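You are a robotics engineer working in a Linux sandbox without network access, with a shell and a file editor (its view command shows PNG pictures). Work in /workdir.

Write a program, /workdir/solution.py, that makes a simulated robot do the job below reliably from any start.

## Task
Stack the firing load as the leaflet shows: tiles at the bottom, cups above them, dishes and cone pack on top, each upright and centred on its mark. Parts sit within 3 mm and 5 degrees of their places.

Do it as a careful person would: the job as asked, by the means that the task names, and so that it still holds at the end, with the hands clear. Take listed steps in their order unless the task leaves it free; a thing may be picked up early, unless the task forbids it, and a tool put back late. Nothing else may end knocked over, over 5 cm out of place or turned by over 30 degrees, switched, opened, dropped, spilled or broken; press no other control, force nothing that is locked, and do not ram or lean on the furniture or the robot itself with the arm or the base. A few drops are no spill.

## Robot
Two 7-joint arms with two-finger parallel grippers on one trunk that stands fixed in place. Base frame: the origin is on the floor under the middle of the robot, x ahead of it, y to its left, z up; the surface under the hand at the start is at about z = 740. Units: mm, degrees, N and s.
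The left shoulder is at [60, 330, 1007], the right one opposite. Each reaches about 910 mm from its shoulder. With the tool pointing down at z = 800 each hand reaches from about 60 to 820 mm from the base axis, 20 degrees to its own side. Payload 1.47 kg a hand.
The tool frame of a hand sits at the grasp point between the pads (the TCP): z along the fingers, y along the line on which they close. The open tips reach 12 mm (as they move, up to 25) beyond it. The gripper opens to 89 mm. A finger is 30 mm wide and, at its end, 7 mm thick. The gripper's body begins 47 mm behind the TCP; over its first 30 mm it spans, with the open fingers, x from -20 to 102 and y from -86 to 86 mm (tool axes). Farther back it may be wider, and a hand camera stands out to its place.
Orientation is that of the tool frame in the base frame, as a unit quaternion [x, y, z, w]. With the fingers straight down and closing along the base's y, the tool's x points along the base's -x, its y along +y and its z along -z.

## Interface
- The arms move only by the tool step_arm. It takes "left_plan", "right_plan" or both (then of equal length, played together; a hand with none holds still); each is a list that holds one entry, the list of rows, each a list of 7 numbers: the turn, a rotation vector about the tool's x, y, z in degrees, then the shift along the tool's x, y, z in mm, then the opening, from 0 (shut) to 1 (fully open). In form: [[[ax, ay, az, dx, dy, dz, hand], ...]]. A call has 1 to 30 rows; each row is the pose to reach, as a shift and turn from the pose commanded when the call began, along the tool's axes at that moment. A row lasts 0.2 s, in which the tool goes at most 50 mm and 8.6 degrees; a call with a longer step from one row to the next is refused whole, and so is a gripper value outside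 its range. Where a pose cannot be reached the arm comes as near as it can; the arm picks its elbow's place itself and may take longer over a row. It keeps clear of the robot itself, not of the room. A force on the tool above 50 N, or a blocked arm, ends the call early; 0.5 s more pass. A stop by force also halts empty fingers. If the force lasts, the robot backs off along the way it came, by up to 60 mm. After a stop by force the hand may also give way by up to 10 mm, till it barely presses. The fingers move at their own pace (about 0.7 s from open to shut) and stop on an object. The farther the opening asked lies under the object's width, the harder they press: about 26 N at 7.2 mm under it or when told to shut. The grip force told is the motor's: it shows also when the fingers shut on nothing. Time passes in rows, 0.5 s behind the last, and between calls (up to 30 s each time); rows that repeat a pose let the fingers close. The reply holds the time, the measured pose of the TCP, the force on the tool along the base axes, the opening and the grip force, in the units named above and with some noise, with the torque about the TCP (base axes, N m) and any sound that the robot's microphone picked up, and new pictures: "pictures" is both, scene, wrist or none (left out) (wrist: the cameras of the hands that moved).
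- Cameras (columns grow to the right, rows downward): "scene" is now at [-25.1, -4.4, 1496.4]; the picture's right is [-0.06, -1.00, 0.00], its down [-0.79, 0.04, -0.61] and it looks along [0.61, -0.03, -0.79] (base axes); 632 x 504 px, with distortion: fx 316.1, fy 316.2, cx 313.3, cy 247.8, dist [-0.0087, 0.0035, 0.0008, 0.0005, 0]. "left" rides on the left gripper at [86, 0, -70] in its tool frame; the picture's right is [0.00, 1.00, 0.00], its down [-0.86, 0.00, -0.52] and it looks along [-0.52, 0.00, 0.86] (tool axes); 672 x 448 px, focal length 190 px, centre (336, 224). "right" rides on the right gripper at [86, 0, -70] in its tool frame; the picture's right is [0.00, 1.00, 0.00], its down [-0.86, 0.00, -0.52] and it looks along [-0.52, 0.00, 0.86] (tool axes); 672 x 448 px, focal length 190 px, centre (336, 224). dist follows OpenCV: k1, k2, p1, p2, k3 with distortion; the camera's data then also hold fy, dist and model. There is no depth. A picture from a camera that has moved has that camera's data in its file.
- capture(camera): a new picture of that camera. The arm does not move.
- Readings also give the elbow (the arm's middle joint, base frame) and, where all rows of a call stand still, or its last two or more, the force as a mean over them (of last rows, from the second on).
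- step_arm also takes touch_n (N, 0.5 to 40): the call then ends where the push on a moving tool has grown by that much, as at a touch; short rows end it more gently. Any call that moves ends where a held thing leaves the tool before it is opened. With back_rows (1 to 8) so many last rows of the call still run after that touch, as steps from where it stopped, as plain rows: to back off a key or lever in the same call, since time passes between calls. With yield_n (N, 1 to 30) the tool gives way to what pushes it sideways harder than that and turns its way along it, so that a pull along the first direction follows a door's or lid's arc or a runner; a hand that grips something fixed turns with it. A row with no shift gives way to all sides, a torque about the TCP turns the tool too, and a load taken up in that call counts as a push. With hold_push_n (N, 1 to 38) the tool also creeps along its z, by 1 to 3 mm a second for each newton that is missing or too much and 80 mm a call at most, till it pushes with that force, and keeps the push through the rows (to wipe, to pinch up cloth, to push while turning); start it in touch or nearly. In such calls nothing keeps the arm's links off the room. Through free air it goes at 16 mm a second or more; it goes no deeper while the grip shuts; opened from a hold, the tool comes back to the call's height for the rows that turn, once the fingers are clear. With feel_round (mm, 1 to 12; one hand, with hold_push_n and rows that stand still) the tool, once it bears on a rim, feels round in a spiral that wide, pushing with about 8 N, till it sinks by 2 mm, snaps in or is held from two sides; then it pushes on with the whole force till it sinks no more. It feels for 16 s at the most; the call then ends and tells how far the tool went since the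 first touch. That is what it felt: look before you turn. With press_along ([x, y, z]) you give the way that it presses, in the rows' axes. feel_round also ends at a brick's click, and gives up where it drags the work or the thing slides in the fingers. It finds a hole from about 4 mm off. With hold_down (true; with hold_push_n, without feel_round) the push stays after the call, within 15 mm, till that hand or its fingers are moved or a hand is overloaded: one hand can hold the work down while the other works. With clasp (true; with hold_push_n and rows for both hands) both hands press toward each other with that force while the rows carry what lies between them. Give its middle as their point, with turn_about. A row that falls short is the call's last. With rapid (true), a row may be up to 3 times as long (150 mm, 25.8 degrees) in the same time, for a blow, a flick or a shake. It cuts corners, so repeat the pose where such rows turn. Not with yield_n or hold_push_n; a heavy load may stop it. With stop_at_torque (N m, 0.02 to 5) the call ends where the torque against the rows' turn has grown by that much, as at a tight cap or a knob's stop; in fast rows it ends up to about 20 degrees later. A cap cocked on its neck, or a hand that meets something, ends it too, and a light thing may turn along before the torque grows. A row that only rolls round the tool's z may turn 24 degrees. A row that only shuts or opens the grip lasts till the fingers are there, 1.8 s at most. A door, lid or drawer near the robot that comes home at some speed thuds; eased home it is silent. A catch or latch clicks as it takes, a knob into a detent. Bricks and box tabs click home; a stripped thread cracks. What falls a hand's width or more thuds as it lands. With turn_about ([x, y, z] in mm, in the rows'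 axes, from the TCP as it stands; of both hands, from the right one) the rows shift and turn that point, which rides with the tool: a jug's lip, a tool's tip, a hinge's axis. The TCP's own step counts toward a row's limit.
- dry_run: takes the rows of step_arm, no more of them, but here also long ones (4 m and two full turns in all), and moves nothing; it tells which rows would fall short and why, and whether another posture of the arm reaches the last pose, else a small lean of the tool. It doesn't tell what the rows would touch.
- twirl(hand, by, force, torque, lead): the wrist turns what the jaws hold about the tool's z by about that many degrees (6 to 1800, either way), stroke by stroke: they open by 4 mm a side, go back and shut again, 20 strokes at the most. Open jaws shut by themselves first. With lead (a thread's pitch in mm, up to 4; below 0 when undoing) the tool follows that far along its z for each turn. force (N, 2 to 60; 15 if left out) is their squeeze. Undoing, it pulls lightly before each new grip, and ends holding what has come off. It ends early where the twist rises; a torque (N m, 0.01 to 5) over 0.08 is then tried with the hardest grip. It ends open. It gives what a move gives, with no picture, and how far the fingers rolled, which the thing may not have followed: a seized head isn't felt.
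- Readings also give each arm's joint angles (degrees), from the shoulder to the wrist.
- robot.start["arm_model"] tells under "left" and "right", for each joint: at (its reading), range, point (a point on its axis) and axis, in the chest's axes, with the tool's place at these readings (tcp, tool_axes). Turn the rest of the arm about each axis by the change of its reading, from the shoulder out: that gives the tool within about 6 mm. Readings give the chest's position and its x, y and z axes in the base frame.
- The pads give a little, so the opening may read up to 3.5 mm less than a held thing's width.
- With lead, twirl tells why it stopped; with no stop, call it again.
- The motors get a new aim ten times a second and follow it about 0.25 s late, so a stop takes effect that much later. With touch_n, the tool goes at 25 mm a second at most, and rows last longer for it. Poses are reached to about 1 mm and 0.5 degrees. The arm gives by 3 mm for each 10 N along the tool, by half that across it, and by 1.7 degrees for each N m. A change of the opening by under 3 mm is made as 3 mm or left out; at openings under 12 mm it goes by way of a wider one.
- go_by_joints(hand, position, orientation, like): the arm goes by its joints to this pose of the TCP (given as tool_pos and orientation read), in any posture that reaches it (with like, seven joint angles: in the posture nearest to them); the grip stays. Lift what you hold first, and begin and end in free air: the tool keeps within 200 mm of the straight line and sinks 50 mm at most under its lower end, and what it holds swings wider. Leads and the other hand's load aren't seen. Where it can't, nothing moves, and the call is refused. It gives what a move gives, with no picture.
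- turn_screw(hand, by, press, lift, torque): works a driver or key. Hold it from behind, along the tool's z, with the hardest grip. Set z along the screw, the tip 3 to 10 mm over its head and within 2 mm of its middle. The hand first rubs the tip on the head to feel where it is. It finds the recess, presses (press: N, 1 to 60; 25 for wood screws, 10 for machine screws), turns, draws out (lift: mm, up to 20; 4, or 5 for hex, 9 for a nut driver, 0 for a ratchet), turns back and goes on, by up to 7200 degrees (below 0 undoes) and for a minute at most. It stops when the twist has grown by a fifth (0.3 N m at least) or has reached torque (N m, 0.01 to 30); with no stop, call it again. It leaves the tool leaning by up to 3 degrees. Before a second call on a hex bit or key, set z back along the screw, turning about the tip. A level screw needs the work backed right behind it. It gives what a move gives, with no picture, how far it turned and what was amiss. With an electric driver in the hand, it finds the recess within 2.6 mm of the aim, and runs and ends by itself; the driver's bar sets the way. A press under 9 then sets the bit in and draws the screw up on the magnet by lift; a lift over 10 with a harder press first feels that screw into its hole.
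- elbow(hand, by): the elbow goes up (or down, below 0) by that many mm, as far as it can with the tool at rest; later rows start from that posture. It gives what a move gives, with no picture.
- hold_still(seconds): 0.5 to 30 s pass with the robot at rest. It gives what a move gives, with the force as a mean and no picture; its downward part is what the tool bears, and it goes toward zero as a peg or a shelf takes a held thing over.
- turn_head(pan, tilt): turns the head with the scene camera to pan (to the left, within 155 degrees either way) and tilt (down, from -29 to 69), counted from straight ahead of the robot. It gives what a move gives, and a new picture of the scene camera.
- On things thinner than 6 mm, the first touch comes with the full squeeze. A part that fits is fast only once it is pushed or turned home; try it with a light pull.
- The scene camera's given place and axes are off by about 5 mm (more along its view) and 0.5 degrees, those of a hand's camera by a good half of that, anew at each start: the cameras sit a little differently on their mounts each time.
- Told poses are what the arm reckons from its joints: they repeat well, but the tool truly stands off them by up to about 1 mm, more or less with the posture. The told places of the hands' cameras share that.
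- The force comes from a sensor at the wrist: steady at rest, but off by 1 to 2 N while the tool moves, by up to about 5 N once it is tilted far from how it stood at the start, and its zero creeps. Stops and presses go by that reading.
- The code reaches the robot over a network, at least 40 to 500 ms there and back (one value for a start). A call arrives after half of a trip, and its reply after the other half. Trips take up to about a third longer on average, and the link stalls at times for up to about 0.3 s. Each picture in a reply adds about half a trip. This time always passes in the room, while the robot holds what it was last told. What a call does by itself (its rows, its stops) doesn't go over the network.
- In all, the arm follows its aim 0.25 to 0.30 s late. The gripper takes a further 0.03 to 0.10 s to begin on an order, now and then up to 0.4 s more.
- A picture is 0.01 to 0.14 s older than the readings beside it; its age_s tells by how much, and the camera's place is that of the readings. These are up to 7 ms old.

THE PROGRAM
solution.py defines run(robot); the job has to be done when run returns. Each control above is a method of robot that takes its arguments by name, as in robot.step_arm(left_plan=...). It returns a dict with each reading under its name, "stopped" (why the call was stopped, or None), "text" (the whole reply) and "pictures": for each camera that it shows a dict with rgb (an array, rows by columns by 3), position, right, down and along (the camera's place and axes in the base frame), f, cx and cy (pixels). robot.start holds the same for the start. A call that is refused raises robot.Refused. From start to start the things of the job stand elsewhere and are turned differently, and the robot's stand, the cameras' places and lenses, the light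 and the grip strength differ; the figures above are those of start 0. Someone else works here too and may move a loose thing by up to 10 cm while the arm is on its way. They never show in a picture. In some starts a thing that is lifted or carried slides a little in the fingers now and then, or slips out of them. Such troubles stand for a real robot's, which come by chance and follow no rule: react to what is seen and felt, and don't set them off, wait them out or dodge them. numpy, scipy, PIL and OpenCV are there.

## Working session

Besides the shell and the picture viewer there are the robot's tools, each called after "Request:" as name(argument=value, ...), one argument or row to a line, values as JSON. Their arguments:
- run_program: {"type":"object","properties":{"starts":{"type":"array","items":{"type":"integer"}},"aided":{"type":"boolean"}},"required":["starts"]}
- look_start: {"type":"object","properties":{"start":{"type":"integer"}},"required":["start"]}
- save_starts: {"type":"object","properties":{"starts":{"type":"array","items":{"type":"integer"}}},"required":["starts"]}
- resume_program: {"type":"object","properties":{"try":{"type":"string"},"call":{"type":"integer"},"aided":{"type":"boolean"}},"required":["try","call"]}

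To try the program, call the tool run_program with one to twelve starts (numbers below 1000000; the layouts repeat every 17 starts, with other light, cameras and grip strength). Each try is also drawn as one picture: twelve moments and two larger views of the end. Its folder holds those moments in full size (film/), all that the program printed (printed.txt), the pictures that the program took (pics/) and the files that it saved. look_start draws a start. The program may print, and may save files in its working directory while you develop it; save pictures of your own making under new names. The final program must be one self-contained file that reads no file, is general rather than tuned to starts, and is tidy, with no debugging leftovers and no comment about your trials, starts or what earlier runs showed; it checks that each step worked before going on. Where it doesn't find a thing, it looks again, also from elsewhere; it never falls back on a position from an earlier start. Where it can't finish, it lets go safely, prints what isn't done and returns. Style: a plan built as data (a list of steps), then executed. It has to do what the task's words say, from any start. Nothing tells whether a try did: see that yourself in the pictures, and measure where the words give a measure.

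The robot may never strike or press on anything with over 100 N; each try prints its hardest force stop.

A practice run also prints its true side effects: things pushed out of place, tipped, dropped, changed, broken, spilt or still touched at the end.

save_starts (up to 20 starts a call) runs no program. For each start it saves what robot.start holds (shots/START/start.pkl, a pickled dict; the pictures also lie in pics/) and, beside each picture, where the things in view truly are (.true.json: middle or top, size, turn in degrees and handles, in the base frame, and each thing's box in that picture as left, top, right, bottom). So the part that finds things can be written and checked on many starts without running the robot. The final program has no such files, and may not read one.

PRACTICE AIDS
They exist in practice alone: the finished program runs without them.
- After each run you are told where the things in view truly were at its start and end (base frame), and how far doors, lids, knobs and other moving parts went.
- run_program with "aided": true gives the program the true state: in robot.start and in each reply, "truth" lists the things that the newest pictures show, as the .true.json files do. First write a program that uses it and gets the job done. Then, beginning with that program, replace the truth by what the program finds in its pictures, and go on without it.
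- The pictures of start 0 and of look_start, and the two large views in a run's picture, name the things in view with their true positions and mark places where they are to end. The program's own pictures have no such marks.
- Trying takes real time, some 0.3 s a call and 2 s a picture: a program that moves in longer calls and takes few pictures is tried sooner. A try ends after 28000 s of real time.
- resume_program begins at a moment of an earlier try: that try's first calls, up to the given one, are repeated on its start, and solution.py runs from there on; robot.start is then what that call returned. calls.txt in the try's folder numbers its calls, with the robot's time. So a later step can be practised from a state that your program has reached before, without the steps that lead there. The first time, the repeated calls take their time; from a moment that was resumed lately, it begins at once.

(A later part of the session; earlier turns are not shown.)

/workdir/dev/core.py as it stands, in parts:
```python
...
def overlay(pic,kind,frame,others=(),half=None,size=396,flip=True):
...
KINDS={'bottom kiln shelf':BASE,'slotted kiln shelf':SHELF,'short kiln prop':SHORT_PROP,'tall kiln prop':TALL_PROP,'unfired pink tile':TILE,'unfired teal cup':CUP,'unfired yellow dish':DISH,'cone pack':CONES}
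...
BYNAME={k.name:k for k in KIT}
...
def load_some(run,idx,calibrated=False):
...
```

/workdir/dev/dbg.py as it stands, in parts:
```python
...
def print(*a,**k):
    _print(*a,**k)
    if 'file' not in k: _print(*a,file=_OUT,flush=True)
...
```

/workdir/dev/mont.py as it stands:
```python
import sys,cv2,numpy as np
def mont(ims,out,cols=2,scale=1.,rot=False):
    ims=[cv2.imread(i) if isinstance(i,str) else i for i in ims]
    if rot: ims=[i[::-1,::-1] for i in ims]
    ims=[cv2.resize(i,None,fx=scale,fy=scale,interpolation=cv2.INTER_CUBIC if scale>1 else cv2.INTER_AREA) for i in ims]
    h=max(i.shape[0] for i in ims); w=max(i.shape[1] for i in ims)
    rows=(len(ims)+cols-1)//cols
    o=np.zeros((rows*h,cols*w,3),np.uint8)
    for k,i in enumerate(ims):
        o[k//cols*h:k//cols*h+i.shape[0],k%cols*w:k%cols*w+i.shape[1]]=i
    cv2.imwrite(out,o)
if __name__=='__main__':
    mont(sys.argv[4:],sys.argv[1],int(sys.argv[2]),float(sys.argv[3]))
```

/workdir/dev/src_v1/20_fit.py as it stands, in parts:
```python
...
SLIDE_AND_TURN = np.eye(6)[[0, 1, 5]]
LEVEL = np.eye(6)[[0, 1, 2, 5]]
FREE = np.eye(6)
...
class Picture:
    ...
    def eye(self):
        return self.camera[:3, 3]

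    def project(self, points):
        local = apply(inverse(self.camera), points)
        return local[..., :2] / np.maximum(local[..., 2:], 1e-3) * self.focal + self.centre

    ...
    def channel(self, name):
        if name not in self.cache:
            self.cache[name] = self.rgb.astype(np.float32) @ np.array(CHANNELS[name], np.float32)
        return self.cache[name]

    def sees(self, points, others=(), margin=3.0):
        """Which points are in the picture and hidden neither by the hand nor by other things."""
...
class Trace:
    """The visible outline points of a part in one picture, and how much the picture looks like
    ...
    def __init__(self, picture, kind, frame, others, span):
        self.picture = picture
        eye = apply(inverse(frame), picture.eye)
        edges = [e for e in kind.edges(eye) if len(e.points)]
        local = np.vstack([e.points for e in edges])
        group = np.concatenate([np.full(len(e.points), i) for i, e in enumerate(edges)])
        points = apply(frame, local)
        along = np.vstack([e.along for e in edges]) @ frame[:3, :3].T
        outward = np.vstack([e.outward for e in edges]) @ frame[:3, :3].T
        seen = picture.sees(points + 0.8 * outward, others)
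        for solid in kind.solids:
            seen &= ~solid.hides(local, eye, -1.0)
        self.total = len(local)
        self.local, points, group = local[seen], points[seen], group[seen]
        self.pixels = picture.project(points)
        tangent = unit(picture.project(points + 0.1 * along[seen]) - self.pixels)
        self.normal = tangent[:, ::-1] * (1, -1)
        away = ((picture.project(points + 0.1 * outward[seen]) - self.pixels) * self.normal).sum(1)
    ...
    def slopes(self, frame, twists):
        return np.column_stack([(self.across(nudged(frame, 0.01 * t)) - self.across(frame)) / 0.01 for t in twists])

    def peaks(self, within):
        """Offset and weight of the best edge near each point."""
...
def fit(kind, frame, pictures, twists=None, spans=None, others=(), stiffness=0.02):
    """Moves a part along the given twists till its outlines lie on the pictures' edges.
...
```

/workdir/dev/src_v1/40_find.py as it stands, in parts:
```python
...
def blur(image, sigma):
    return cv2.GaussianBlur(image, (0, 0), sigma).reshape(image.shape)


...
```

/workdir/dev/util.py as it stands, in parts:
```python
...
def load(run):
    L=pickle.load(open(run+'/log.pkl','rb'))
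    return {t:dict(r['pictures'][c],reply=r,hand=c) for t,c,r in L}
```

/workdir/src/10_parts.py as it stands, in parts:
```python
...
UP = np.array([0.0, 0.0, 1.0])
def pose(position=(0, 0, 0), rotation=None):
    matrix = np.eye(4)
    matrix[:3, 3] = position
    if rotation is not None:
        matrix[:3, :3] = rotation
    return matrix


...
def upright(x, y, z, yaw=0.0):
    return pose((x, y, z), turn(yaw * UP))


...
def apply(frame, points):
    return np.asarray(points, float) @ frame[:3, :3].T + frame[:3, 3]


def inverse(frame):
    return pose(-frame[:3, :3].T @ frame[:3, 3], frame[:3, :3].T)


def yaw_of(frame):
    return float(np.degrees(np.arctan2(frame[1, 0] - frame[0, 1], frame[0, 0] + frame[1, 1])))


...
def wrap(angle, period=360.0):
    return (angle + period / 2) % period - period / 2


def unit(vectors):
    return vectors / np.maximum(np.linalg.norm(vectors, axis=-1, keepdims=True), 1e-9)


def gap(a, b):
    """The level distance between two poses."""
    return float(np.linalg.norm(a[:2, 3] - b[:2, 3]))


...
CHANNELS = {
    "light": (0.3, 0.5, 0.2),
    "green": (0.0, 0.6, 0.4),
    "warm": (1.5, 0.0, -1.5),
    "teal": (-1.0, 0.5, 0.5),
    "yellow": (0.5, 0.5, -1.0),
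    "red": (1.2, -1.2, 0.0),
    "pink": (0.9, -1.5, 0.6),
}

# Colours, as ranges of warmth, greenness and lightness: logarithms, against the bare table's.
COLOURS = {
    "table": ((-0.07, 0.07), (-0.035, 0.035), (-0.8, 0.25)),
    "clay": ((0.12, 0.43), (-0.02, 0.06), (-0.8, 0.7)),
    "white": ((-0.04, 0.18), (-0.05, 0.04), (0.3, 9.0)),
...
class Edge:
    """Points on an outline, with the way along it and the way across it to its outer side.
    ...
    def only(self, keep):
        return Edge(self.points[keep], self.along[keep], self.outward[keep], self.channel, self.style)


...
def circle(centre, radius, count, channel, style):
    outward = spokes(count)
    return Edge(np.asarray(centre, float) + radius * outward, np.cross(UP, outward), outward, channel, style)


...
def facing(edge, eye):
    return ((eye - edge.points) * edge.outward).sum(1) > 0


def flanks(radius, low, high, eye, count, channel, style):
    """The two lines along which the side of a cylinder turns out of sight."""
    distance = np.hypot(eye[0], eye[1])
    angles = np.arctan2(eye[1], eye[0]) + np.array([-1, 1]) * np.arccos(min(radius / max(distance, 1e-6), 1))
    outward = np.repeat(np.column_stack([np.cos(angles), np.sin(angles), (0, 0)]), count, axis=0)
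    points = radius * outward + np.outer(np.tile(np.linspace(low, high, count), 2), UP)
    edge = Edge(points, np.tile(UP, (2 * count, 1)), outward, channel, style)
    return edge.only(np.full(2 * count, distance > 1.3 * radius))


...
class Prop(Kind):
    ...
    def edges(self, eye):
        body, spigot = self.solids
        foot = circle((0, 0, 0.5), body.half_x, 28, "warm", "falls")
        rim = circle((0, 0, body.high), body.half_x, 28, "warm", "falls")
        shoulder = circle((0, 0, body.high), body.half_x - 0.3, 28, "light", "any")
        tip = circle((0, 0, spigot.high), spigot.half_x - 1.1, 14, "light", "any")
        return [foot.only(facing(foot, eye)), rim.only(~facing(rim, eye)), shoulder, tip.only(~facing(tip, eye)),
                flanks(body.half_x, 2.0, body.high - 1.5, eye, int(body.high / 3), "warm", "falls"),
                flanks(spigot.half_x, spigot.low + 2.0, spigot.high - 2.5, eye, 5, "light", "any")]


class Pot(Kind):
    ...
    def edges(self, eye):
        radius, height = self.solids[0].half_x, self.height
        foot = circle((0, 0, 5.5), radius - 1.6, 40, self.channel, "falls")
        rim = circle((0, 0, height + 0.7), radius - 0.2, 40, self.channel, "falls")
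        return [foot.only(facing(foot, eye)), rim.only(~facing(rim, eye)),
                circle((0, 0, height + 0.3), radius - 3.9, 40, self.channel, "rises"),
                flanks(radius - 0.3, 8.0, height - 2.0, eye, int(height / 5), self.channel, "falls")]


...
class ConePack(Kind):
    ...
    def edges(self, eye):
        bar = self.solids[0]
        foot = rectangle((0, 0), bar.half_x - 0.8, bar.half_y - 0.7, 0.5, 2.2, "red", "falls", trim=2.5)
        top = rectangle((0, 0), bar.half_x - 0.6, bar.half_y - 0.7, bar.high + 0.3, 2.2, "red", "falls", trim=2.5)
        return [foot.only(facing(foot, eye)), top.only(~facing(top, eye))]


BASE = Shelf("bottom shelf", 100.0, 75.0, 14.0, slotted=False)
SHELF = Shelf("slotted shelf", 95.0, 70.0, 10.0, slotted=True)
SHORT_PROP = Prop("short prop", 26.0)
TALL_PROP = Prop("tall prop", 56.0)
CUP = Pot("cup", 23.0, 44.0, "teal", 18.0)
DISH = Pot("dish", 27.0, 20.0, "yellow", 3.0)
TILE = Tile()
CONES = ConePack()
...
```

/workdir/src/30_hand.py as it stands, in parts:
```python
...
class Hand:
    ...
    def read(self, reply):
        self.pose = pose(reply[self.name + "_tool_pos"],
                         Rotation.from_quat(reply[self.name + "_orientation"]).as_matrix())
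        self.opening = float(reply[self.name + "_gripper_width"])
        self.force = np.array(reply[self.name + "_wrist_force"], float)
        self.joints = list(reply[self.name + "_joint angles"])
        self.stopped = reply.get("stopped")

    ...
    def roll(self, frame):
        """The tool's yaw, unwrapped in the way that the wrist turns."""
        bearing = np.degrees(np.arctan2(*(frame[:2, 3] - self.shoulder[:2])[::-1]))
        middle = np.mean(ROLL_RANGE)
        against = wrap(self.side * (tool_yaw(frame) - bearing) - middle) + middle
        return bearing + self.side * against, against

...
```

View /workdir/dev/a.png

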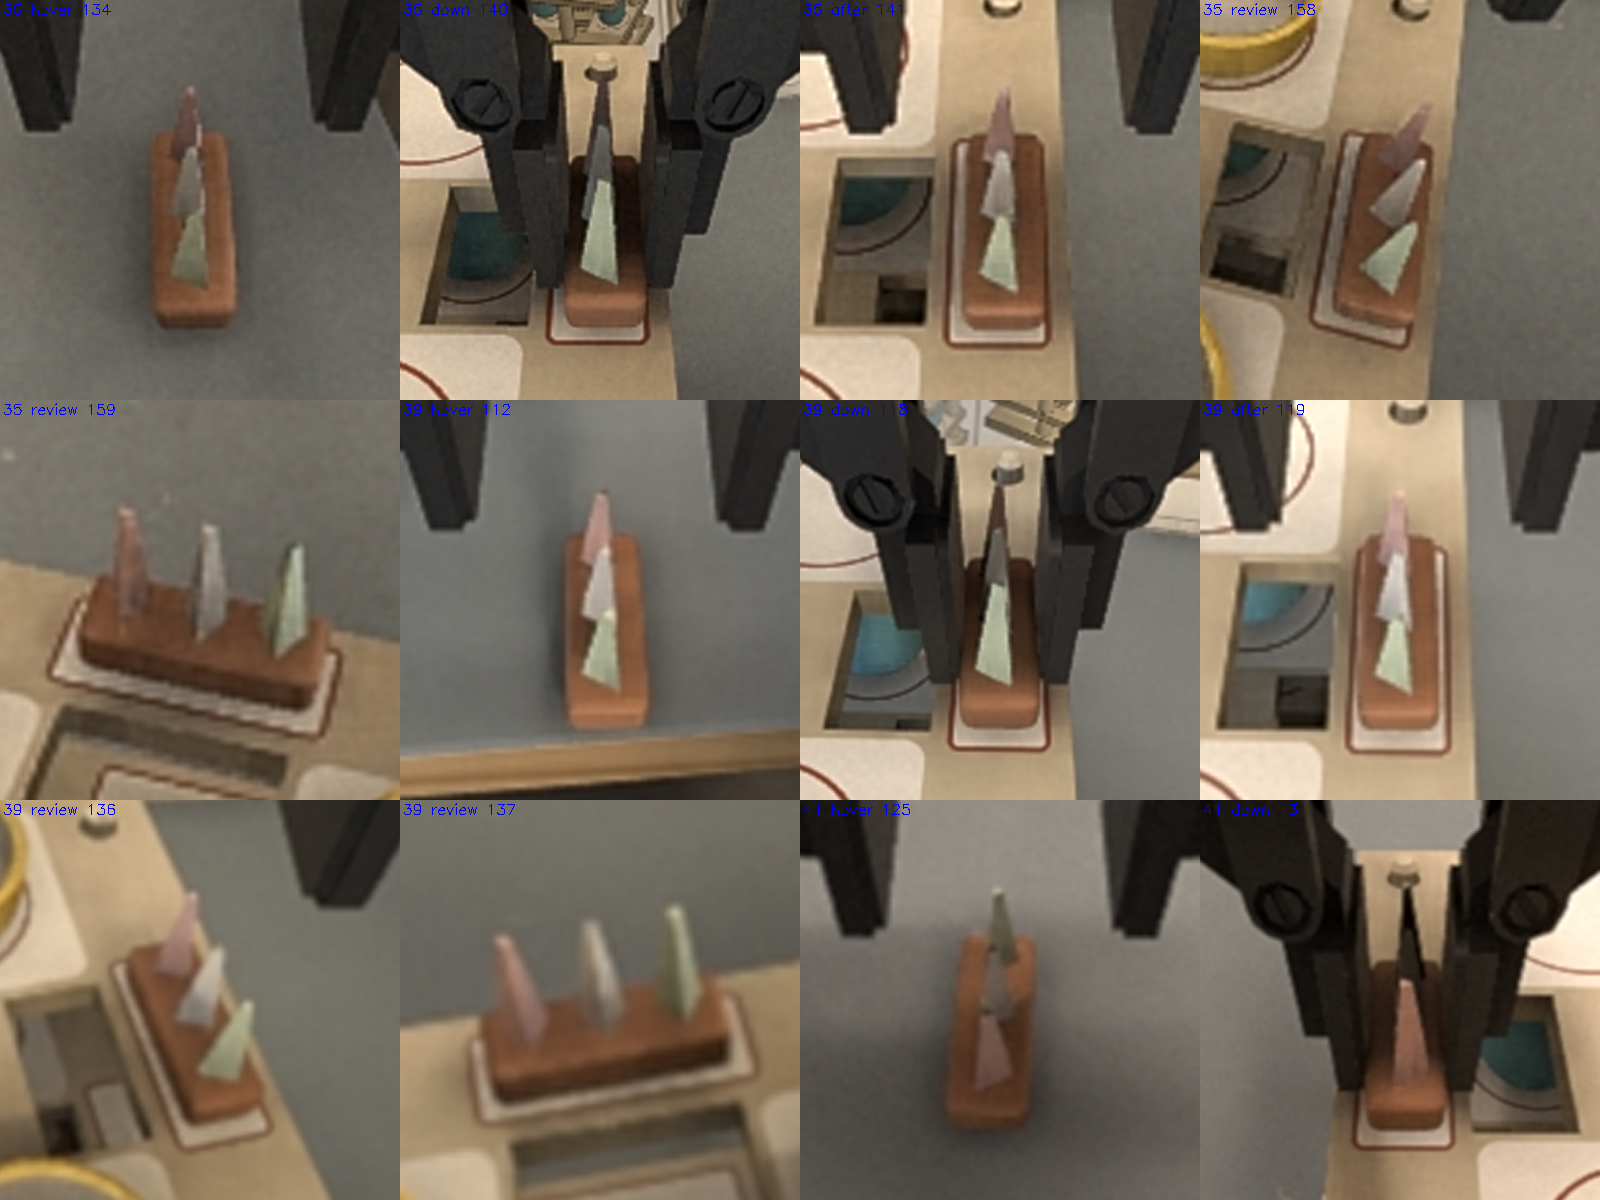

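```bash
cd /workdir && cat > dev/cases.py <<'E'
"""cases of a thing on the stack's shelf, with the true offset in the shelf's axes"""
import sys; sys.path.insert(0,'/workdir/dev')
from core import *
HALF={BASE:10,SHELF:5,SHORT_PROP:21,TALL_PROP:36,TILE:4.2,CUP:22,DISH:10,CONES:18}
cv2.setNumThreads(1)
def cases(runs,tags=('after','down','review'),kinds=None):
  for run in runs:
    d=pickle.load(open(run+'/log.pkl','rb'))['log']
    P,H=load_some(run,[i for i,e in enumerate(d) if e['tag'] in tags],True)
    for p in P:
        e=p.entry; p.run=run
        T=[(KINDS[t['name']],t) for t in e['truth'] if t['name'] in KINDS]
        base=next(t for t in p.things if t.kind is BASE)
        sh=[(k,t) for k,t in T if isinstance(k,Shelf) and np.linalg.norm(t['centre'][:2]-base.pose[:2,3])<8 and t['tilt']<2]
        if not sh: continue
        if e['tag']=='review': things=[t for t in p.things if gap(t.pose,base.pose)<100 and not isinstance(t.kind,Shelf) and t.pose[2,3]>max(s[1]['centre'][2] for s in sh)]
        else: things=[p.things[e['thing']]]
        for th in things:
            kind=th.kind
            if kind is SHELF or (kinds and kind not in kinds): continue
            k,s=max(sh,key=lambda a:a[1]['centre'][2])
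            ts=[t for kk,t in T if kk is kind and np.linalg.norm(t['centre'][:2]-th.pose[:2,3])<15 and t['centre'][2]>s['centre'][2]]
            if not ts: continue
            shelf=max((t for t in p.things if isinstance(t.kind,Shelf) and gap(t.pose,base.pose)<8),key=lambda t:t.pose[2,3])
            if abs(shelf.pose[2,3]+HALF[shelf.kind]-s['centre'][2])>3 or abs(wrap(s['yaw']-yaw_of(shelf.pose)))>5: continue
            t=ts[0]
            S=upright(*s['centre'],yaw_of(shelf.pose) if abs(wrap(s['yaw']-yaw_of(shelf.pose)))<0.5 else s['yaw'])
            yield p,th,shelf,apply(inverse(S),t['centre'])[:2],wrap(t['yaw']-s['yaw'],kind.symmetry or 1),e['tool'][:3,:3].T@S[:3,:3]
E
cat > dev/rel.py <<'E'
import sys; sys.path.insert(0,'/workdir/dev')
from cases import *
import collections
kinds=[BYNAME[k] for k in sys.argv[1].split(',')]
R=collections.defaultdict(list)
for p,th,shelf,loc,yaw,M in cases(sorted(glob.glob('runs/012_*')),kinds=kinds):
    others=[o for o in p.things if o is not th]; so=[o for o in p.things if o is not shelf]
    for name,tw in (('flat',SLIDE_AND_TURN),('level',LEVEL[[0,1,3,2]]),('free',FREE[[0,1,5,2,3,4]])):
        g=fit(shelf.kind,shelf.pose,[p],tw,spans=(4,4,2),others=so)
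        F=g.pose@inverse(shelf.pose)@th.pose
        f=fit(th.kind,F,[p],spans=(4,4,2),others=others)
        if f.seen<0.2: continue
        m=apply(inverse(g.pose),f.pose[:3,3])[:2]
        R[th.kind.name,p.entry['tag'],name].append([*(M@[*(m-loc),0])[:2],g.pose[2,3]-shelf.pose[2,3],f.match])
for k in sorted(R):
    A=np.array(R[k]); print(k,len(A),'mean',A.mean(0),'sd',A.std(0)[:3],'max',np.abs(A).max(0)[:3])
E
export OMP_NUM_THREADS=1; python3 dev/rel.py cup,tile > /tmp/a.txt & python3 dev/rel.py dish > /tmp/b.txt; wait; cat /tmp/a.txt /tmp/b.txt
```

```text
('cup', 'after', 'flat') 24 mean [0.31 0.33 0.   0.9 ] sd [0.59 0.31 0.  ] max [1.65 0.91 0.  ]
('cup', 'after', 'free') 24 mean [0.44 0.25 0.25 0.88] sd [0.54 0.35 0.36] max [1.75 0.9  1.04]
('cup', 'after', 'level') 24 mean [0.37 0.3  0.21 0.89] sd [0.53 0.34 0.34] max [1.62 1.   1.03]
('cup', 'down', 'flat') 24 mean [0.44 0.27 0.   0.87] sd [0.77 0.37 0.  ] max [2.68 0.94 0.  ]
('cup', 'down', 'free') 24 mean [0.69 0.2  0.27 0.88] sd [0.52 0.37 0.44] max [1.79 0.81 1.26]
('cup', 'down', 'level') 24 mean [0.53 0.23 0.17 0.9 ] sd [0.59 0.36 0.38] max [1.71 0.74 1.25]
('cup', 'review', 'flat') 48 mean [ 0.31 -0.01  0.    0.9 ] sd [0.51 0.49 0.  ] max [1.67 1.12 0.  ]
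('cup', 'review', 'free') 48 mean [ 0.39 -0.04  0.29  0.9 ] sd [0.51 0.48 0.23] max [1.78 1.19 0.94]
('cup', 'review', 'level') 48 mean [ 0.42 -0.01  0.29  0.9 ] sd [0.5  0.5  0.23] max [1.75 1.2  0.9 ]
('tile', 'after', 'flat') 24 mean [0.18 0.01 0.   0.89] sd [0.49 0.45 0.  ] max [1.13 0.85 0.  ]
('tile', 'after', 'free') 24 mean [ 0.17 -0.02 -0.2   0.89] sd [0.49 0.47 0.42] max [0.9  0.84 1.52]
('tile', 'after', 'level') 24 mean [ 0.1   0.01 -0.28  0.9 ] sd [0.45 0.46 0.39] max [0.92 0.89 1.56]
('tile', 'down', 'flat') 24 mean [ 0.09 -0.1   0.    0.83] sd [0.57 0.52 0.  ] max [1.41 1.12 0.  ]
('tile', 'down', 'free') 24 mean [ 0.   -0.21 -0.16  0.83] sd [0.52 0.57 0.46] max [1.15 1.29 1.61]
('tile', 'down', 'level') 24 mean [-0.03 -0.09 -0.22  0.83] sd [0.46 0.53 0.45] max [1.12 0.96 1.7 ]
('tile', 'review', 'flat') 48 mean [0.22 0.1  0.   0.95] sd [0.49 0.47 0.  ] max [1.44 1.05 0.  ]
('tile', 'review', 'free') 48 mean [ 0.15  0.09 -0.15  0.95] sd [0.47 0.49 0.19] max [1.2  1.14 0.53]
('tile', 'review', 'level') 48 mean [ 0.16  0.09 -0.17  0.95] sd [0.48 0.46 0.21] max [1.27 1.04 0.5 ]
('dish', 'after', 'flat') 14 mean [ 0.49 -0.06  0.    0.98] sd [0.63 0.43 0.  ] max [1.61 0.89 0.  ]
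('dish', 'after', 'free') 14 mean [ 0.66 -0.03  0.32  0.98] sd [0.55 0.27 0.6 ] max [1.87 0.68 1.77]
('dish', 'after', 'level') 14 mean [ 0.6  -0.04  0.25  0.98] sd [0.55 0.27 0.62] max [1.8  0.62 1.9 ]
('dish', 'down', 'flat') 14 mean [ 0.5  -0.05  0.    0.88] sd [0.83 0.58 0.  ] max [1.75 1.42 0.  ]
('dish', 'down', 'free') 14 mean [0.9  0.   0.39 0.94] sd [0.52 0.25 0.57] max [2.13 0.59 1.98]
('dish', 'down', 'level') 14 mean [ 0.82 -0.01  0.34  0.93] sd [0.54 0.26 0.57] max [2.02 0.53 1.89]
('dish', 'review', 'flat') 28 mean [0.35 0.1  0.   0.99] sd [0.48 0.48 0.  ] max [1.54 1.37 0.  ]
('dish', 'review', 'free') 28 mean [0.49 0.11 0.45 0.99] sd [0.46 0.47 0.55] max [1.71 1.45 1.68]
('dish', 'review', 'level') 28 mean [0.47 0.13 0.44 0.99] sd [0.47 0.46 0.54] max [1.75 1.48 1.68]
```

```bash
cd /workdir && cp -r src dev/src_v2 && python3 - <<'E'
import re
p='src/10_parts.py'; s=open(p).read()
s=s.replace('''    "red": (1.2, -1.2, 0.0),
    "pink": (0.9, -1.5, 0.6),
}
''','''    "pink": (0.9, -1.5, 0.6),
}
# Mixes of their logarithms, in which shade doesn't show.
HUES = {
    "red": (90.0, -90.0, 0.0),
}
''')
s=s.replace('''def flanks(radius''','''def brim(radius, z, side, eye, count, channel, style):
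    """Where the top (side 1) or the foot (side -1) of a cylinder shows against the background."""
    edge = circle((0, 0, z), radius, count, channel, style)
    return edge.only(facing(edge, eye) != ((eye[2] - z) * side > 0))


def box_outline(middle, halves, eye, spacing, channel, style, trim=2.5):
    """The edges of a box that show against the background."""
    points, along, outward = [], [], []
    for axis in range(3):
        way, one, two = np.roll(np.eye(3), -axis, axis=0)
        length = halves[axis] - trim
        for faces in ((one, two), (one, -two), (-one, two), (-one, -two)):
            centre = middle + sum(faces) * halves
            if np.prod(np.array(faces) @ (eye - centre)) < 0:
                for step in np.linspace(-length, length, int(2 * length / spacing) + 1):
                    points.append(centre + step * way)
                    along.append(way)
                    outward.append(unit(sum(faces)))
    return Edge(np.array(points), np.array(along), np.array(outward), channel, style)


def flanks(radius''')
s=s.replace('''        foot = circle((0, 0, 0.5), body.half_x, 28, "warm", "falls")
        rim = circle((0, 0, body.high), body.half_x, 28, "warm", "falls")
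        shoulder = circle((0, 0, body.high), body.half_x - 0.3, 28, "light", "any")
        tip = circle((0, 0, spigot.high), spigot.half_x - 1.1, 14, "light", "any")
        return [foot.only(facing(foot, eye)), rim.only(~facing(rim, eye)), shoulder, tip.only(~facing(tip, eye)),
''','''        return [brim(body.half_x, 0.5, -1, eye, 28, "warm", "falls"),
                brim(body.half_x, body.high, 1, eye, 28, "warm", "falls"),
                circle((0, 0, body.high), body.half_x - 0.3, 28, "light", "any"),
                brim(spigot.half_x - 1.1, spigot.high, 1, eye, 14, "light", "any"),
''')
s=s.replace('''        foot = circle((0, 0, 5.5), radius - 1.6, 40, self.channel, "falls")
        rim = circle((0, 0, height + 0.7), radius - 0.2, 40, self.channel, "falls")
        return [foot.only(facing(foot, eye)), rim.only(~facing(rim, eye)),
                circle((0, 0, height + 0.3), radius - 3.9, 40, self.channel, "rises"),
''','''        inner = circle((0, 0, height - 0.4), radius - 3.9, 40, self.channel, "rises")
        return [brim(radius - 1.6, 4.9, -1, eye, 40, self.channel, "falls"),
                brim(radius - 0.2, height, 1, eye, 40, self.channel, "falls"),
                inner.only(np.full(40, eye[2] > height)),
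''')
a=s.index('        bar = self.solids[0]\n'); b=s.index('BASE = Shelf')
s=s[:a]+'''        return [box_outline(np.array(CP[3:]), np.array(CP[:3]), eye, 2.2, "red", "falls")]


CP = [23.3, 8.3, 5.6, 0.0, 0.0, 6.1]
'''+s[b:]
open(p,'w').write(s)
p='src/20_fit.py'; s=open(p).read()
s=s.replace('''            self.cache[name] = self.rgb.astype(np.float32) @ np.array(CHANNELS[name], np.float32)
''','''            values = self.rgb.astype(np.float32)
            if name in HUES:
                self.cache[name] = np.log(values + 12) @ np.array(HUES[name], np.float32)
            else:
                self.cache[name] = values @ np.array(CHANNELS[name], np.float32)
''')
open(p,'w').write(s)
E
cat > dev/cp.py <<'E'
import sys; sys.path.insert(0,'/workdir/dev')
from cases import *
import core,collections
C=list(cases(sorted(glob.glob('runs/012_*')),kinds=[CONES]))
TB=[]
for run in sorted(glob.glob('runs/012_*')):
    d=pickle.load(open(run+'/log.pkl','rb'))['log']
    idx=[i for i,e in enumerate(d) if e['tag'] in('hover','round','gripped') and e['things'][e['thing']][0]=='cone pack']
    TB+=load_some(run,idx,True)[0]
G=[fit(shelf.kind,shelf.pose,[p],LEVEL[[0,1,3,2]],spans=(4,4,2),others=[o for o in p.things if o is not shelf]) for p,th,shelf,loc,yaw,M in C]
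def resid(p,F,others):
    t=Trace(p,CONES,F,others,3.); off,w=t.peaks(1.5); out=[]
    for i in range(6):
        if i in(3,4): continue
        old=list(core.CP); half=np.array(old[:3]); mid=np.array(old[3:]); h2=half.copy(); m2=mid.copy()
        (h2 if i<3 else m2)[i%3]+=.01
        loc=(t.local-mid)/half*h2+m2
        out.append((((p.project(apply(F,loc))-t.pixels)*t.normal).sum(1))/.01)
    J=np.column_stack(out); K=t.slopes(F,SLIDE_AND_TURN); W=w/(1+off**2)
    A=np.linalg.solve(K.T@(W[:,None]*K)+1e-2*np.eye(3),K.T@(W[:,None]*np.column_stack([J,off])))
    R=np.column_stack([J,off])-K@A
    return R,W
for it in range(4):
    R=collections.defaultdict(list); RR=[];WW=[]; ims=[]
    for (p,th,shelf,loc,yaw,M),g in zip(C,G):
        others=[o for o in p.things if o is not th]
        f=fit(CONES,g.pose@inverse(shelf.pose)@th.pose,[p],spans=(4,4,2),others=others)
        m=apply(inverse(g.pose),f.pose[:3,3])[:2]
        R[p.entry['tag']].append([*(M@[*(m-loc),0])[:2],wrap(yaw_of(f.pose)-yaw_of(g.pose)-yaw),f.match])
        r,w=resid(p,f.pose,others); RR.append(r); WW.append(w); ims.append(overlay(p,CONES,f.pose,others,size=260))
    for p in TB:
        th=p.things[p.entry['thing']]; others=[o for o in p.things if o is not th]
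        f=fit(CONES,th.pose,[p],spans=(4,4,2),others=others); t=next(t for t in p.truth if t['name']=='cone pack')
        R[p.entry['tag']].append([*(p.entry['tool'][:3,:3].T@[*(f.pose[:2,3]-t['centre'][:2]),0])[:2],wrap(yaw_of(f.pose)-t['yaw']),f.match])
        r,w=resid(p,f.pose,others); RR.append(r); WW.append(w)
    print(np.round(core.CP,2))
    for k in sorted(R):
        A=np.array(R[k]); print('  ',k,len(A),'mean',A.mean(0),'sd',A.std(0)[:3],'max',np.abs(A).max(0)[:3])
    r=np.vstack(RR); w=np.concatenate(WW); J=r[:,:3]
    st=np.linalg.solve(J.T@(w[:,None]*J)+1*np.eye(3),J.T@(w*r[:,4]))
    core.CP[0]+=st[0]; core.CP[1]+=st[1]; core.CP[2]+=st[2]; core.CP[5]=core.CP[2]+.5
mont(ims[:18],'dev/a.png',6,1)
E
export OMP_NUM_THREADS=1; python3 dev/cp.py > /tmp/a.txt & python3 dev/rel.py cup,dish | grep level; wait; cat /tmp/a.txt
```

```text
('cup', 'after', 'level') 24 mean [-0.2   0.29  0.21  0.92] sd [0.52 0.34 0.34] max [1.03 1.01 1.03]
('cup', 'down', 'level') 24 mean [-0.36  0.32  0.17  0.79] sd [0.6  0.39 0.38] max [1.34 0.8  1.25]
('cup', 'review', 'level') 48 mean [-0.08 -0.02  0.29  0.92] sd [0.5  0.49 0.23] max [1.24 1.09 0.9 ]
('dish', 'after', 'level') 14 mean [ 0.02 -0.06  0.25  0.98] sd [0.5  0.26 0.62] max [1.17 0.6  1.9 ]
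('dish', 'down', 'level') 14 mean [-0.11  0.    0.34  0.82] sd [0.56 0.26 0.57] max [1.14 0.61 1.89]
('dish', 'review', 'level') 28 mean [0.06 0.11 0.44 0.99] sd [0.4  0.43 0.54] max [1.25 1.4  1.68]
[23.3  8.3  5.6  0.   0.   6.1]
   after 8 mean [0.17 0.17 0.37 0.73] sd [1.38 0.9  1.12] max [3.01 1.76 2.88]
   down 8 mean [-0.23  0.12 -0.09  0.7 ] sd [1.04 0.58 0.74] max [1.81 0.97 1.22]
   gripped 9 mean [-0.04  0.37  0.23  0.62] sd [0.94 0.74 0.73] max [1.77 1.73 1.63]
   hover 12 mean [-0.17  0.16  0.05  0.67] sd [0.81 0.53 0.29] max [1.69 1.55 0.48]
   review 14 mean [-1.04 -0.08 -0.16  0.89] sd [0.7  0.57 0.64] max [2.29 1.04 1.17]
   round 9 mean [-0.05  0.35  0.11  0.75] sd [0.94 0.45 0.45] max [1.92 0.89 0.84]
[23.04  8.6   5.17  0.    0.    5.67]
   after 8 mean [1.07 0.21 0.22 0.76] sd [2.58 0.85 0.98] max [6.27 1.52 2.09]
   down 8 mean [ 1.49 -0.08 -0.6   0.72] sd [3.65 0.47 1.66] max [8.13 0.64 4.42]
   gripped 9 mean [0.14 0.46 0.17 0.76] sd [0.94 0.76 0.71] max [1.96 1.79 1.39]
   hover 12 mean [-0.05  0.27  0.01  0.81] sd [0.83 0.44 0.3 ] max [1.87 1.25 0.53]
   review 14 mean [-1.11 -0.1  -0.22  0.92] sd [0.73 0.72 0.58] max [2.56 1.31 1.14]
   round 9 mean [0.12 0.37 0.   0.88] sd [0.93 0.4  0.32] max [2.1  0.9  0.57]
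[23.06  8.74  5.24  0.    0.    5.74]
   after 8 mean [0.03 0.31 0.12 0.74] sd [0.76 0.77 1.02] max [1.46 1.64 1.65]
   down 8 mean [-0.33 -0.02  0.37  0.64] sd [0.53 0.59 1.46] max [0.89 1.08 2.33]
   gripped 9 mean [0.15 0.61 0.41 0.78] sd [0.94 0.71 0.79] max [1.94 1.66 1.41]
   hover 12 mean [-0.12  0.31 -0.04  0.92] sd [0.83 0.4  0.32] max [1.78 1.05 0.5 ]
   review 14 mean [-1.17 -0.13 -0.24  0.86] sd [0.77 0.8  0.49] max [2.71 1.46 0.99]
   round 9 mean [ 0.1   0.4  -0.05  0.92] sd [0.9  0.39 0.31] max [2.03 0.9  0.5 ]
[23.04  8.81  5.08  0.    0.    5.58]
   after 8 mean [1.05 0.29 0.12 0.74] sd [2.53 0.81 0.97] max [5.62 1.67 1.6 ]
   down 8 mean [ 1.46  0.27 -0.01  0.61] sd [3.57 0.61 1.53] max [7.81 1.53 2.21]
   gripped 9 mean [0.12 0.64 0.38 0.79] sd [0.95 0.73 0.64] max [1.94 1.98 1.3 ]
   hover 12 mean [-0.09  0.33 -0.06  0.94] sd [0.84 0.39 0.31] max [1.86 1.02 0.48]
   review 14 mean [-1.23 -0.16 -0.26  0.88] sd [0.77 0.84 0.49] max [2.77 1.54 1.05]
   round 9 mean [ 0.08  0.4  -0.09  0.92] sd [0.93 0.38 0.34] max [2.07 0.89 0.62]
```

```bash
cd /workdir && python3 - <<'E'
p='src/20_fit.py'; s=open(p).read()
s=s.replace('''                self.cache[name] = np.log(values + 12) @ np.array(HUES[name], np.float32)
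''','''                hue = np.log(values + 12) @ np.array(HUES[name], np.float32)
                self.cache[name] = cv2.morphologyEx(blur(hue, 0.6), cv2.MORPH_OPEN, np.ones((5, 5)))
''')
open(p,'w').write(s)
p='src/10_parts.py'; s=open(p).read()
s=s.replace("CP = [23.3, 8.3, 5.6, 0.0, 0.0, 6.1]","CP = [23.1, 8.7, 5.2, 0.0, 0.0, 5.7]")
s=s.replace("height - 0.4), radius - 3.9","height - 0.1), radius - 3.9").replace("radius - 1.6, 4.9","radius - 1.6, 5.1").replace("brim(radius - 0.2, height, 1","brim(radius - 0.2, height + 0.1, 1")
open(p,'w').write(s)
E
sed -i 's/for it in range(4)/for it in range(2)/' dev/cp.py; OMP_NUM_THREADS=1 python3 dev/cp.py
```

```text
[23.1  8.7  5.2  0.   0.   5.7]
   after 8 mean [-0.14  0.18  0.44  0.61] sd [0.54 0.67 1.37] max [0.81 1.37 3.49]
   down 8 mean [-0.99  0.15  0.11  0.73] sd [0.62 0.68 0.95] max [2.29 1.05 1.69]
   gripped 9 mean [0.06 0.57 0.39 0.79] sd [0.94 0.69 0.45] max [1.84 1.85 1.1 ]
   hover 12 mean [-0.15  0.37  0.14  0.8 ] sd [0.81 0.42 0.45] max [1.69 0.99 1.13]
   review 14 mean [-1.15 -0.13 -0.18  0.83] sd [0.74 0.75 0.6 ] max [2.66 1.42 1.13]
   round 9 mean [ 0.03  0.39 -0.12  0.93] sd [0.92 0.37 0.36] max [1.97 0.91 0.69]
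[22.98  8.85  5.38  0.    0.    5.88]
   after 8 mean [0.01 0.28 0.27 0.68] sd [0.6  0.72 1.22] max [0.95 1.68 2.47]
   down 8 mean [-0.23  0.16  0.67  0.65] sd [0.57 0.66 1.4 ] max [1.03 1.16 2.65]
   gripped 9 mean [0.22 0.74 0.58 0.82] sd [0.93 0.74 0.49] max [1.97 2.1  1.44]
   hover 12 mean [-0.04  0.34 -0.03  0.92] sd [0.81 0.41 0.36] max [1.8  0.97 0.65]
   review 14 mean [-1.18 -0.16 -0.22  0.81] sd [0.8  0.84 0.53] max [2.8  1.55 1.07]
   round 9 mean [ 0.18  0.43 -0.1   0.94] sd [0.9  0.37 0.35] max [2.07 0.93 0.65]
```

View /workdir/dev/a.png

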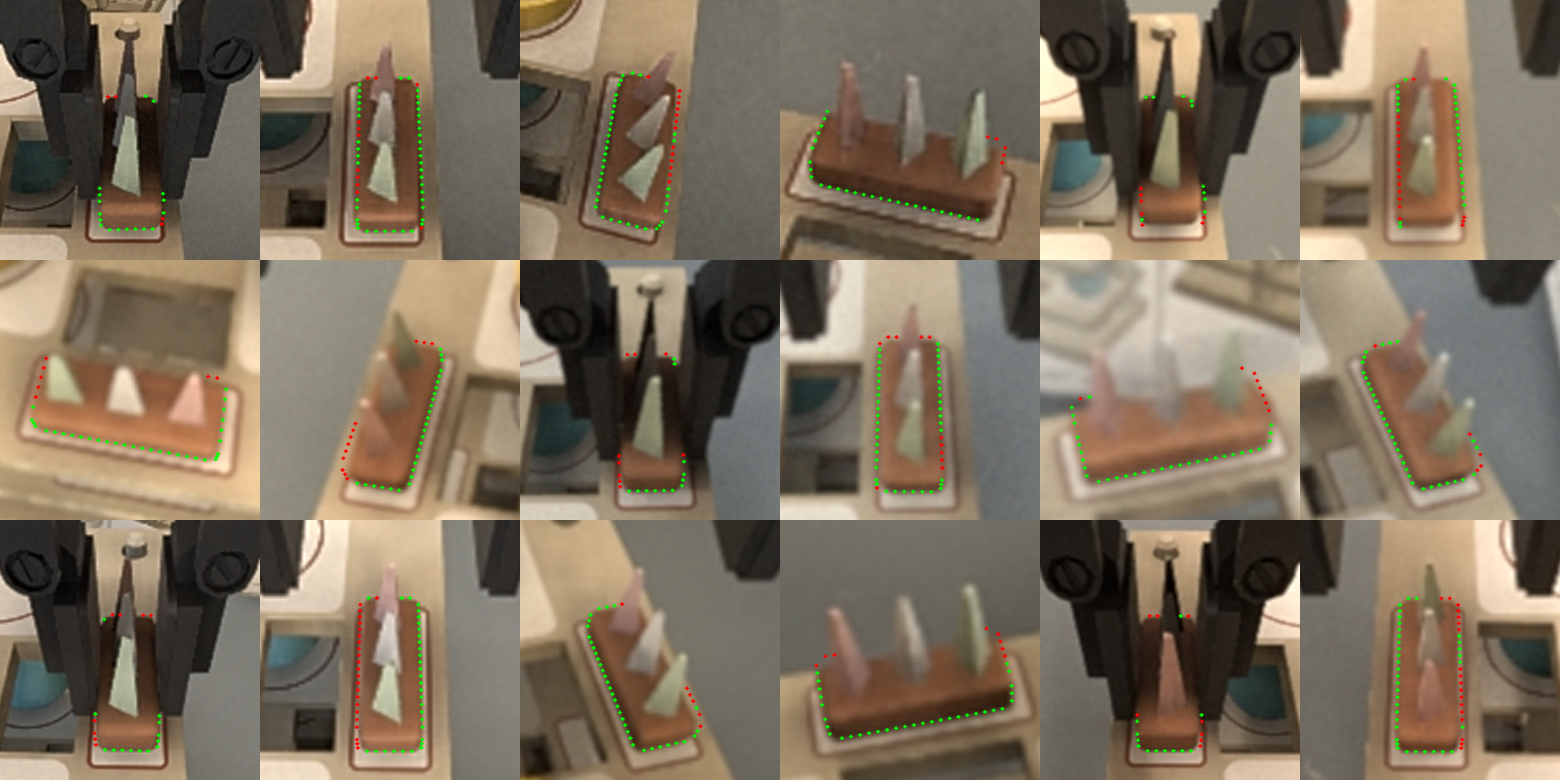

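```bash
cd /workdir && python3 - <<'E'
p='src/20_fit.py'; s=open(p).read()
a=s.index('            values = self.rgb.astype'); b=s.index('        return self.cache[name]')
s=s[:a]+'''            image = self.rgb.astype(np.float32) @ np.array(CHANNELS[name], np.float32)
            if name == "brick":     # without the shelf's thin red lines
                image = cv2.morphologyEx(blur(image, 0.5), cv2.MORPH_OPEN, np.ones((5, 5)))
            self.cache[name] = image
'''+s[b:]
open(p,'w').write(s)
p='src/10_parts.py'; s=open(p).read()
a=s.index('}\n# Mixes of their log'); b=s.index('\n# Colours, as ranges')
s=s[:a]+'''    "brick": (0.6, -0.5, -0.65),
}
'''+s[b:]
s=s.replace('eye, 2.2, "red", "falls")','eye, 2.2, "brick", "falls")')
open(p,'w').write(s)
E
sed -i 's/for it in range(2)/for it in range(3)/' dev/cp.py; OMP_NUM_THREADS=1 python3 dev/cp.py
```

```text
[23.1  8.7  5.2  0.   0.   5.7]
   after 8 mean [ 0.11  0.16 -0.03  0.76] sd [0.39 0.56 0.67] max [0.7  1.05 1.29]
   down 8 mean [-0.83  0.2   0.09  0.76] sd [0.91 0.73 0.89] max [3.08 1.13 1.34]
   gripped 9 mean [0.34 0.43 0.28 0.7 ] sd [0.97 0.77 0.94] max [2.26 1.49 1.79]
   hover 12 mean [ 0.09  0.11 -0.01  0.81] sd [0.8  0.52 0.52] max [1.77 1.57 1.  ]
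   review 14 mean [-0.73 -0.06 -0.14  0.9 ] sd [0.61 0.65 0.63] max [1.84 1.08 0.97]
   round 9 mean [0.31 0.37 0.06 0.89] sd [0.94 0.42 0.54] max [2.4  1.08 1.35]
[23.13  8.79  5.29  0.    0.    5.79]
   after 8 mean [0.16 0.13 0.02 0.77] sd [0.44 0.55 1.01] max [0.8  1.21 2.36]
   down 8 mean [-0.19  0.16  0.36  0.7 ] sd [0.43 0.64 1.14] max [0.89 0.96 1.79]
   gripped 9 mean [0.34 0.54 0.42 0.73] sd [0.96 0.88 1.01] max [2.2  1.98 1.69]
   hover 12 mean [0.08 0.15 0.03 0.86] sd [0.8  0.5  0.52] max [1.78 1.53 1.1 ]
   review 14 mean [-0.78 -0.08 -0.19  0.88] sd [0.63 0.68 0.59] max [1.94 1.17 0.95]
   round 9 mean [0.29 0.4  0.   0.91] sd [0.92 0.4  0.44] max [2.3  1.05 1.09]
[23.14  8.84  5.16  0.    0.    5.66]
   after 8 mean [-0.74  0.14 -0.09  0.78] sd [1.25 0.6  1.06] max [3.2  1.4  2.35]
   down 8 mean [-1.45  0.13  0.22  0.73] sd [2.16 0.75 1.2 ] max [6.95 1.23 1.81]
   gripped 9 mean [0.3  0.56 0.35 0.68] sd [0.98 0.76 0.98] max [2.23 1.55 1.65]
   hover 12 mean [0.06 0.15 0.03 0.86] sd [0.81 0.5  0.53] max [1.79 1.51 1.17]
   review 14 mean [-0.83 -0.09 -0.19  0.88] sd [0.63 0.69 0.6 ] max [1.98 1.18 0.94]
   round 9 mean [ 0.27  0.4  -0.04  0.91] sd [0.96 0.39 0.44] max [2.37 1.04 1.06]
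```

```bash
cd /workdir && sed -i 's/CP = \[23.1, 8.7, 5.2, 0.0, 0.0, 5.7\]/CP = [23.14, 8.84, 5.16, 0.0, 0.0, 5.66]/' src/10_parts.py && sed -i 's/for it in range(3)/for it in range(1)/; s/ims.append(overlay(p,CONES,f.pose,others,size=260))/(ims.append(overlay(p,CONES,f.pose,others,size=390)) if np.linalg.norm(m-loc)>1.5 else 0)/; s/mont(ims\[:18\],.dev\/a.png.,6,1)/mont(ims[:8],"dev\/a.png",4,1)/' dev/cp.py; OMP_NUM_THREADS=1 python3 dev/cp.py | head -3
```

```text
[23.14  8.84  5.16  0.    0.    5.66]
   after 8 mean [ 0.09  0.15 -0.08  0.78] sd [0.39 0.6  1.04] max [0.67 1.41 2.27]
   down 8 mean [-1.48  0.12  0.19  0.72] sd [2.17 0.75 1.22] max [7.01 1.24 1.79]
```

View /workdir/dev/a.png

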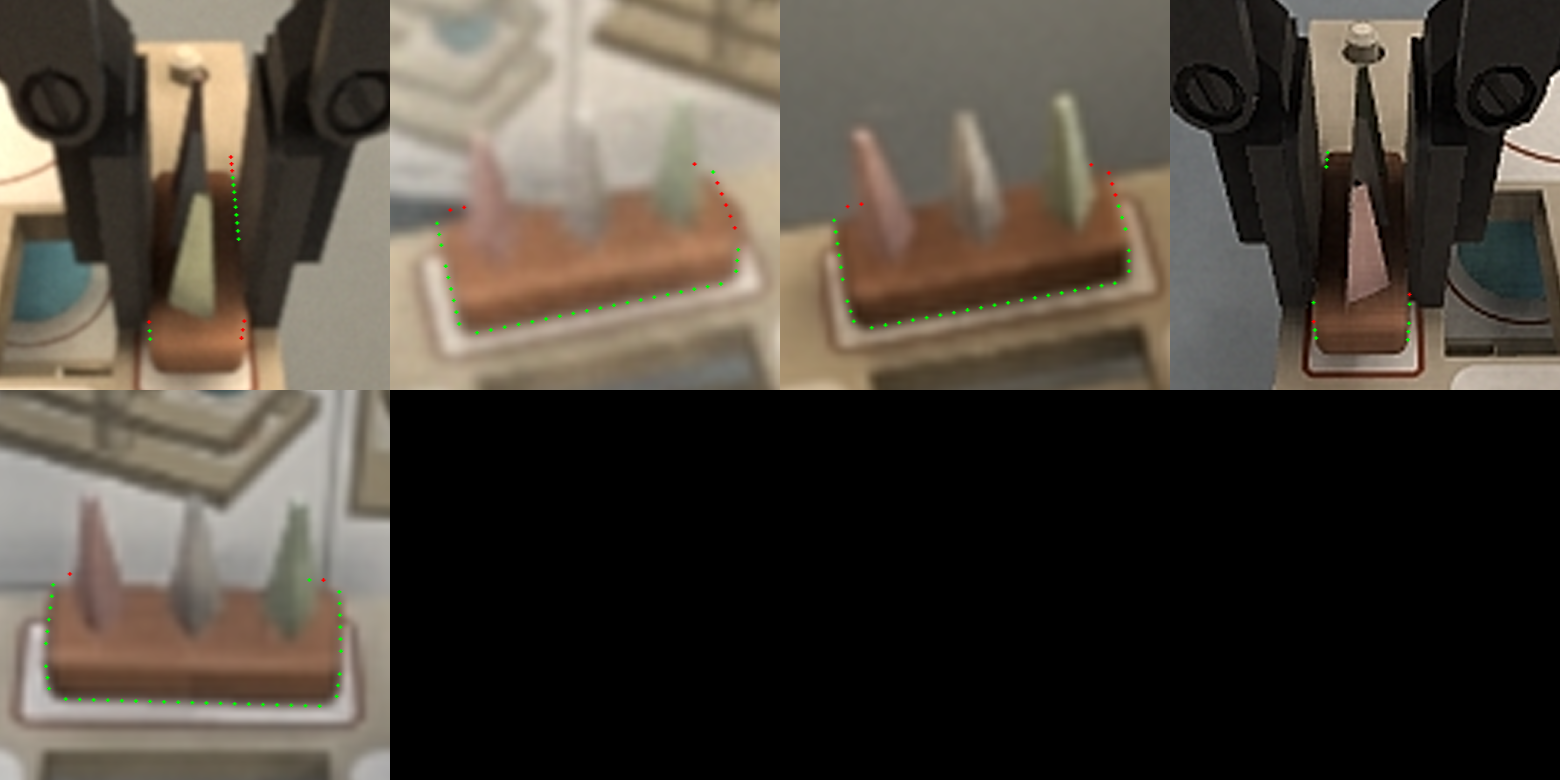

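```bash
cd /workdir && python3 - <<'E'
p='src/10_parts.py'; s=open(p).read()
a=s.index('def box_outline'); b=s.index('def flanks')
s=s[:a]+'''def box_outline(halves, rounding, eye, spacing, channel, style):
    """The edges of a standing box with rounded edges that show against the background."""
    points, along, outward = [], [], []
    core = np.array(halves) - rounding
    for axis in range(3):
        way, one, two = np.roll(np.eye(3), -axis, axis=0)
        for faces in ((one, two), (one, -two), (-one, two), (-one, -two)):
            centre = halves[2] * UP + sum(faces) * core
            if np.prod(np.array(faces) @ (eye - centre)) < 0:
                out = unit(np.cross(way, eye - centre))
                out *= np.sign(out @ sum(faces))
                steps = np.linspace(-core[axis], core[axis], int(2 * core[axis] / spacing) + 1)
                points += [centre + rounding * out + step * way for step in steps]
                along += [way] * len(steps)
                outward += [out] * len(steps)
    return Edge(np.array(points), np.array(along), np.array(outward), channel, style)


'''+s[b:]
s=s.replace('box_outline(np.array(CP[3:]), np.array(CP[:3]), eye,','box_outline(CP[:3], CP[3], eye,')
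s=s.replace("CP = [23.14, 8.84, 5.16, 0.0, 0.0, 5.66]","CP = [24.0, 9.0, 6.0, 2.5]")
open(p,'w').write(s)
p='src/20_fit.py'; s=open(p).read()
s=s.replace("picture.sees(points + 0.8 * outward, others)","picture.sees(points + 0.8 * outward * (1, 1, 0) + 0.5 * UP, others)")
open(p,'w').write(s)
p='dev/cp.py'; s=open(p).read()
a=s.index('def resid'); b=s.index('for it in')
s=s[:a]+s[b:]
s=s.replace('for it in range(1):','for cp in ([24,9,6,2.5],[24,9,6,3.2],[24,9,5.7,2.5],[24,9,5.7,3.2]):\n    core.CP[:]=cp')
s=s.replace('r,w=resid(p,f.pose,others); RR.append(r); WW.append(w); ','').replace('        r,w=resid(p,f.pose,others); RR.append(r); WW.append(w)\n','')
a=s.index('    r=np.vstack(RR)'); s=s[:a]
open(p,'w').write(s)
E
OMP_NUM_THREADS=1 python3 dev/cp.py
```

```text
[24.   9.   6.   2.5]
   after 8 mean [-0.21  0.07  0.13  0.79] sd [0.33 0.63 0.95] max [0.71 1.28 1.98]
   down 8 mean [-0.42  0.32  0.59  0.7 ] sd [0.31 0.65 0.79] max [0.93 1.06 1.5 ]
   gripped 9 mean [ 0.31  0.38 -0.08  0.75] sd [0.96 0.9  0.93] max [2.26 1.77 1.89]
   hover 12 mean [-0.08  0.15  0.11  0.89] sd [0.79 0.48 0.53] max [1.64 1.38 1.36]
   review 14 mean [-0.66 -0.02 -0.14  0.9 ] sd [0.51 0.53 0.64] max [1.37 0.84 1.  ]
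   round 9 mean [ 0.28  0.38 -0.05  0.9 ] sd [0.92 0.38 0.43] max [2.35 1.01 0.94]
[24.   9.   6.   3.2]
   after 8 mean [0.02 0.05 0.08 0.82] sd [0.32 0.62 0.9 ] max [0.53 1.23 2.01]
   down 8 mean [-0.13  0.14  0.03  0.78] sd [0.34 0.57 0.61] max [0.67 0.74 0.97]
   gripped 9 mean [0.52 0.42 0.06 0.77] sd [0.94 0.71 0.65] max [2.41 1.43 1.2 ]
   hover 12 mean [0.08 0.14 0.13 0.87] sd [0.79 0.48 0.67] max [1.78 1.43 1.67]
   review 14 mean [-0.39  0.03 -0.08  0.92] sd [0.51 0.54 0.57] max [1.04 1.05 1.13]
   round 9 mean [ 0.49  0.36 -0.03  0.93] sd [0.91 0.4  0.51] max [2.58 1.05 1.16]
[24.   9.   5.7  2.5]
   after 8 mean [-0.21  0.06  0.09  0.81] sd [0.34 0.62 0.98] max [0.76 1.24 2.09]
   down 8 mean [-0.53 -0.53  0.58  0.71] sd [0.33 1.85 0.99] max [1.02 5.2  2.33]
   gripped 9 mean [0.21 0.41 0.01 0.75] sd [0.97 0.7  0.77] max [2.18 1.44 1.48]
   hover 12 mean [-0.14  0.14  0.1   0.88] sd [0.79 0.49 0.55] max [1.56 1.43 1.4 ]
   review 14 mean [-0.67 -0.01 -0.14  0.93] sd [0.51 0.56 0.6 ] max [1.4  0.96 1.06]
   round 9 mean [ 0.2   0.37 -0.06  0.92] sd [0.94 0.39 0.49] max [2.33 1.04 1.12]
[24.   9.   5.7  3.2]
   after 8 mean [-0.05  0.04  0.12  0.81] sd [0.31 0.6  0.91] max [0.51 1.16 2.16]
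   down 8 mean [-0.16  0.15  0.08  0.77] sd [0.32 0.55 0.47] max [0.67 0.76 0.77]
   gripped 9 mean [0.55 0.43 0.06 0.77] sd [0.95 0.74 0.64] max [2.5  1.43 1.07]
   hover 12 mean [0.09 0.14 0.11 0.86] sd [0.8  0.49 0.68] max [1.8  1.46 1.77]
   review 14 mean [-0.41  0.04 -0.08  0.94] sd [0.5  0.54 0.62] max [1.02 1.1  1.23]
   round 9 mean [ 0.54  0.34 -0.    0.92] sd [0.92 0.4  0.57] max [2.66 1.04 1.37]
```

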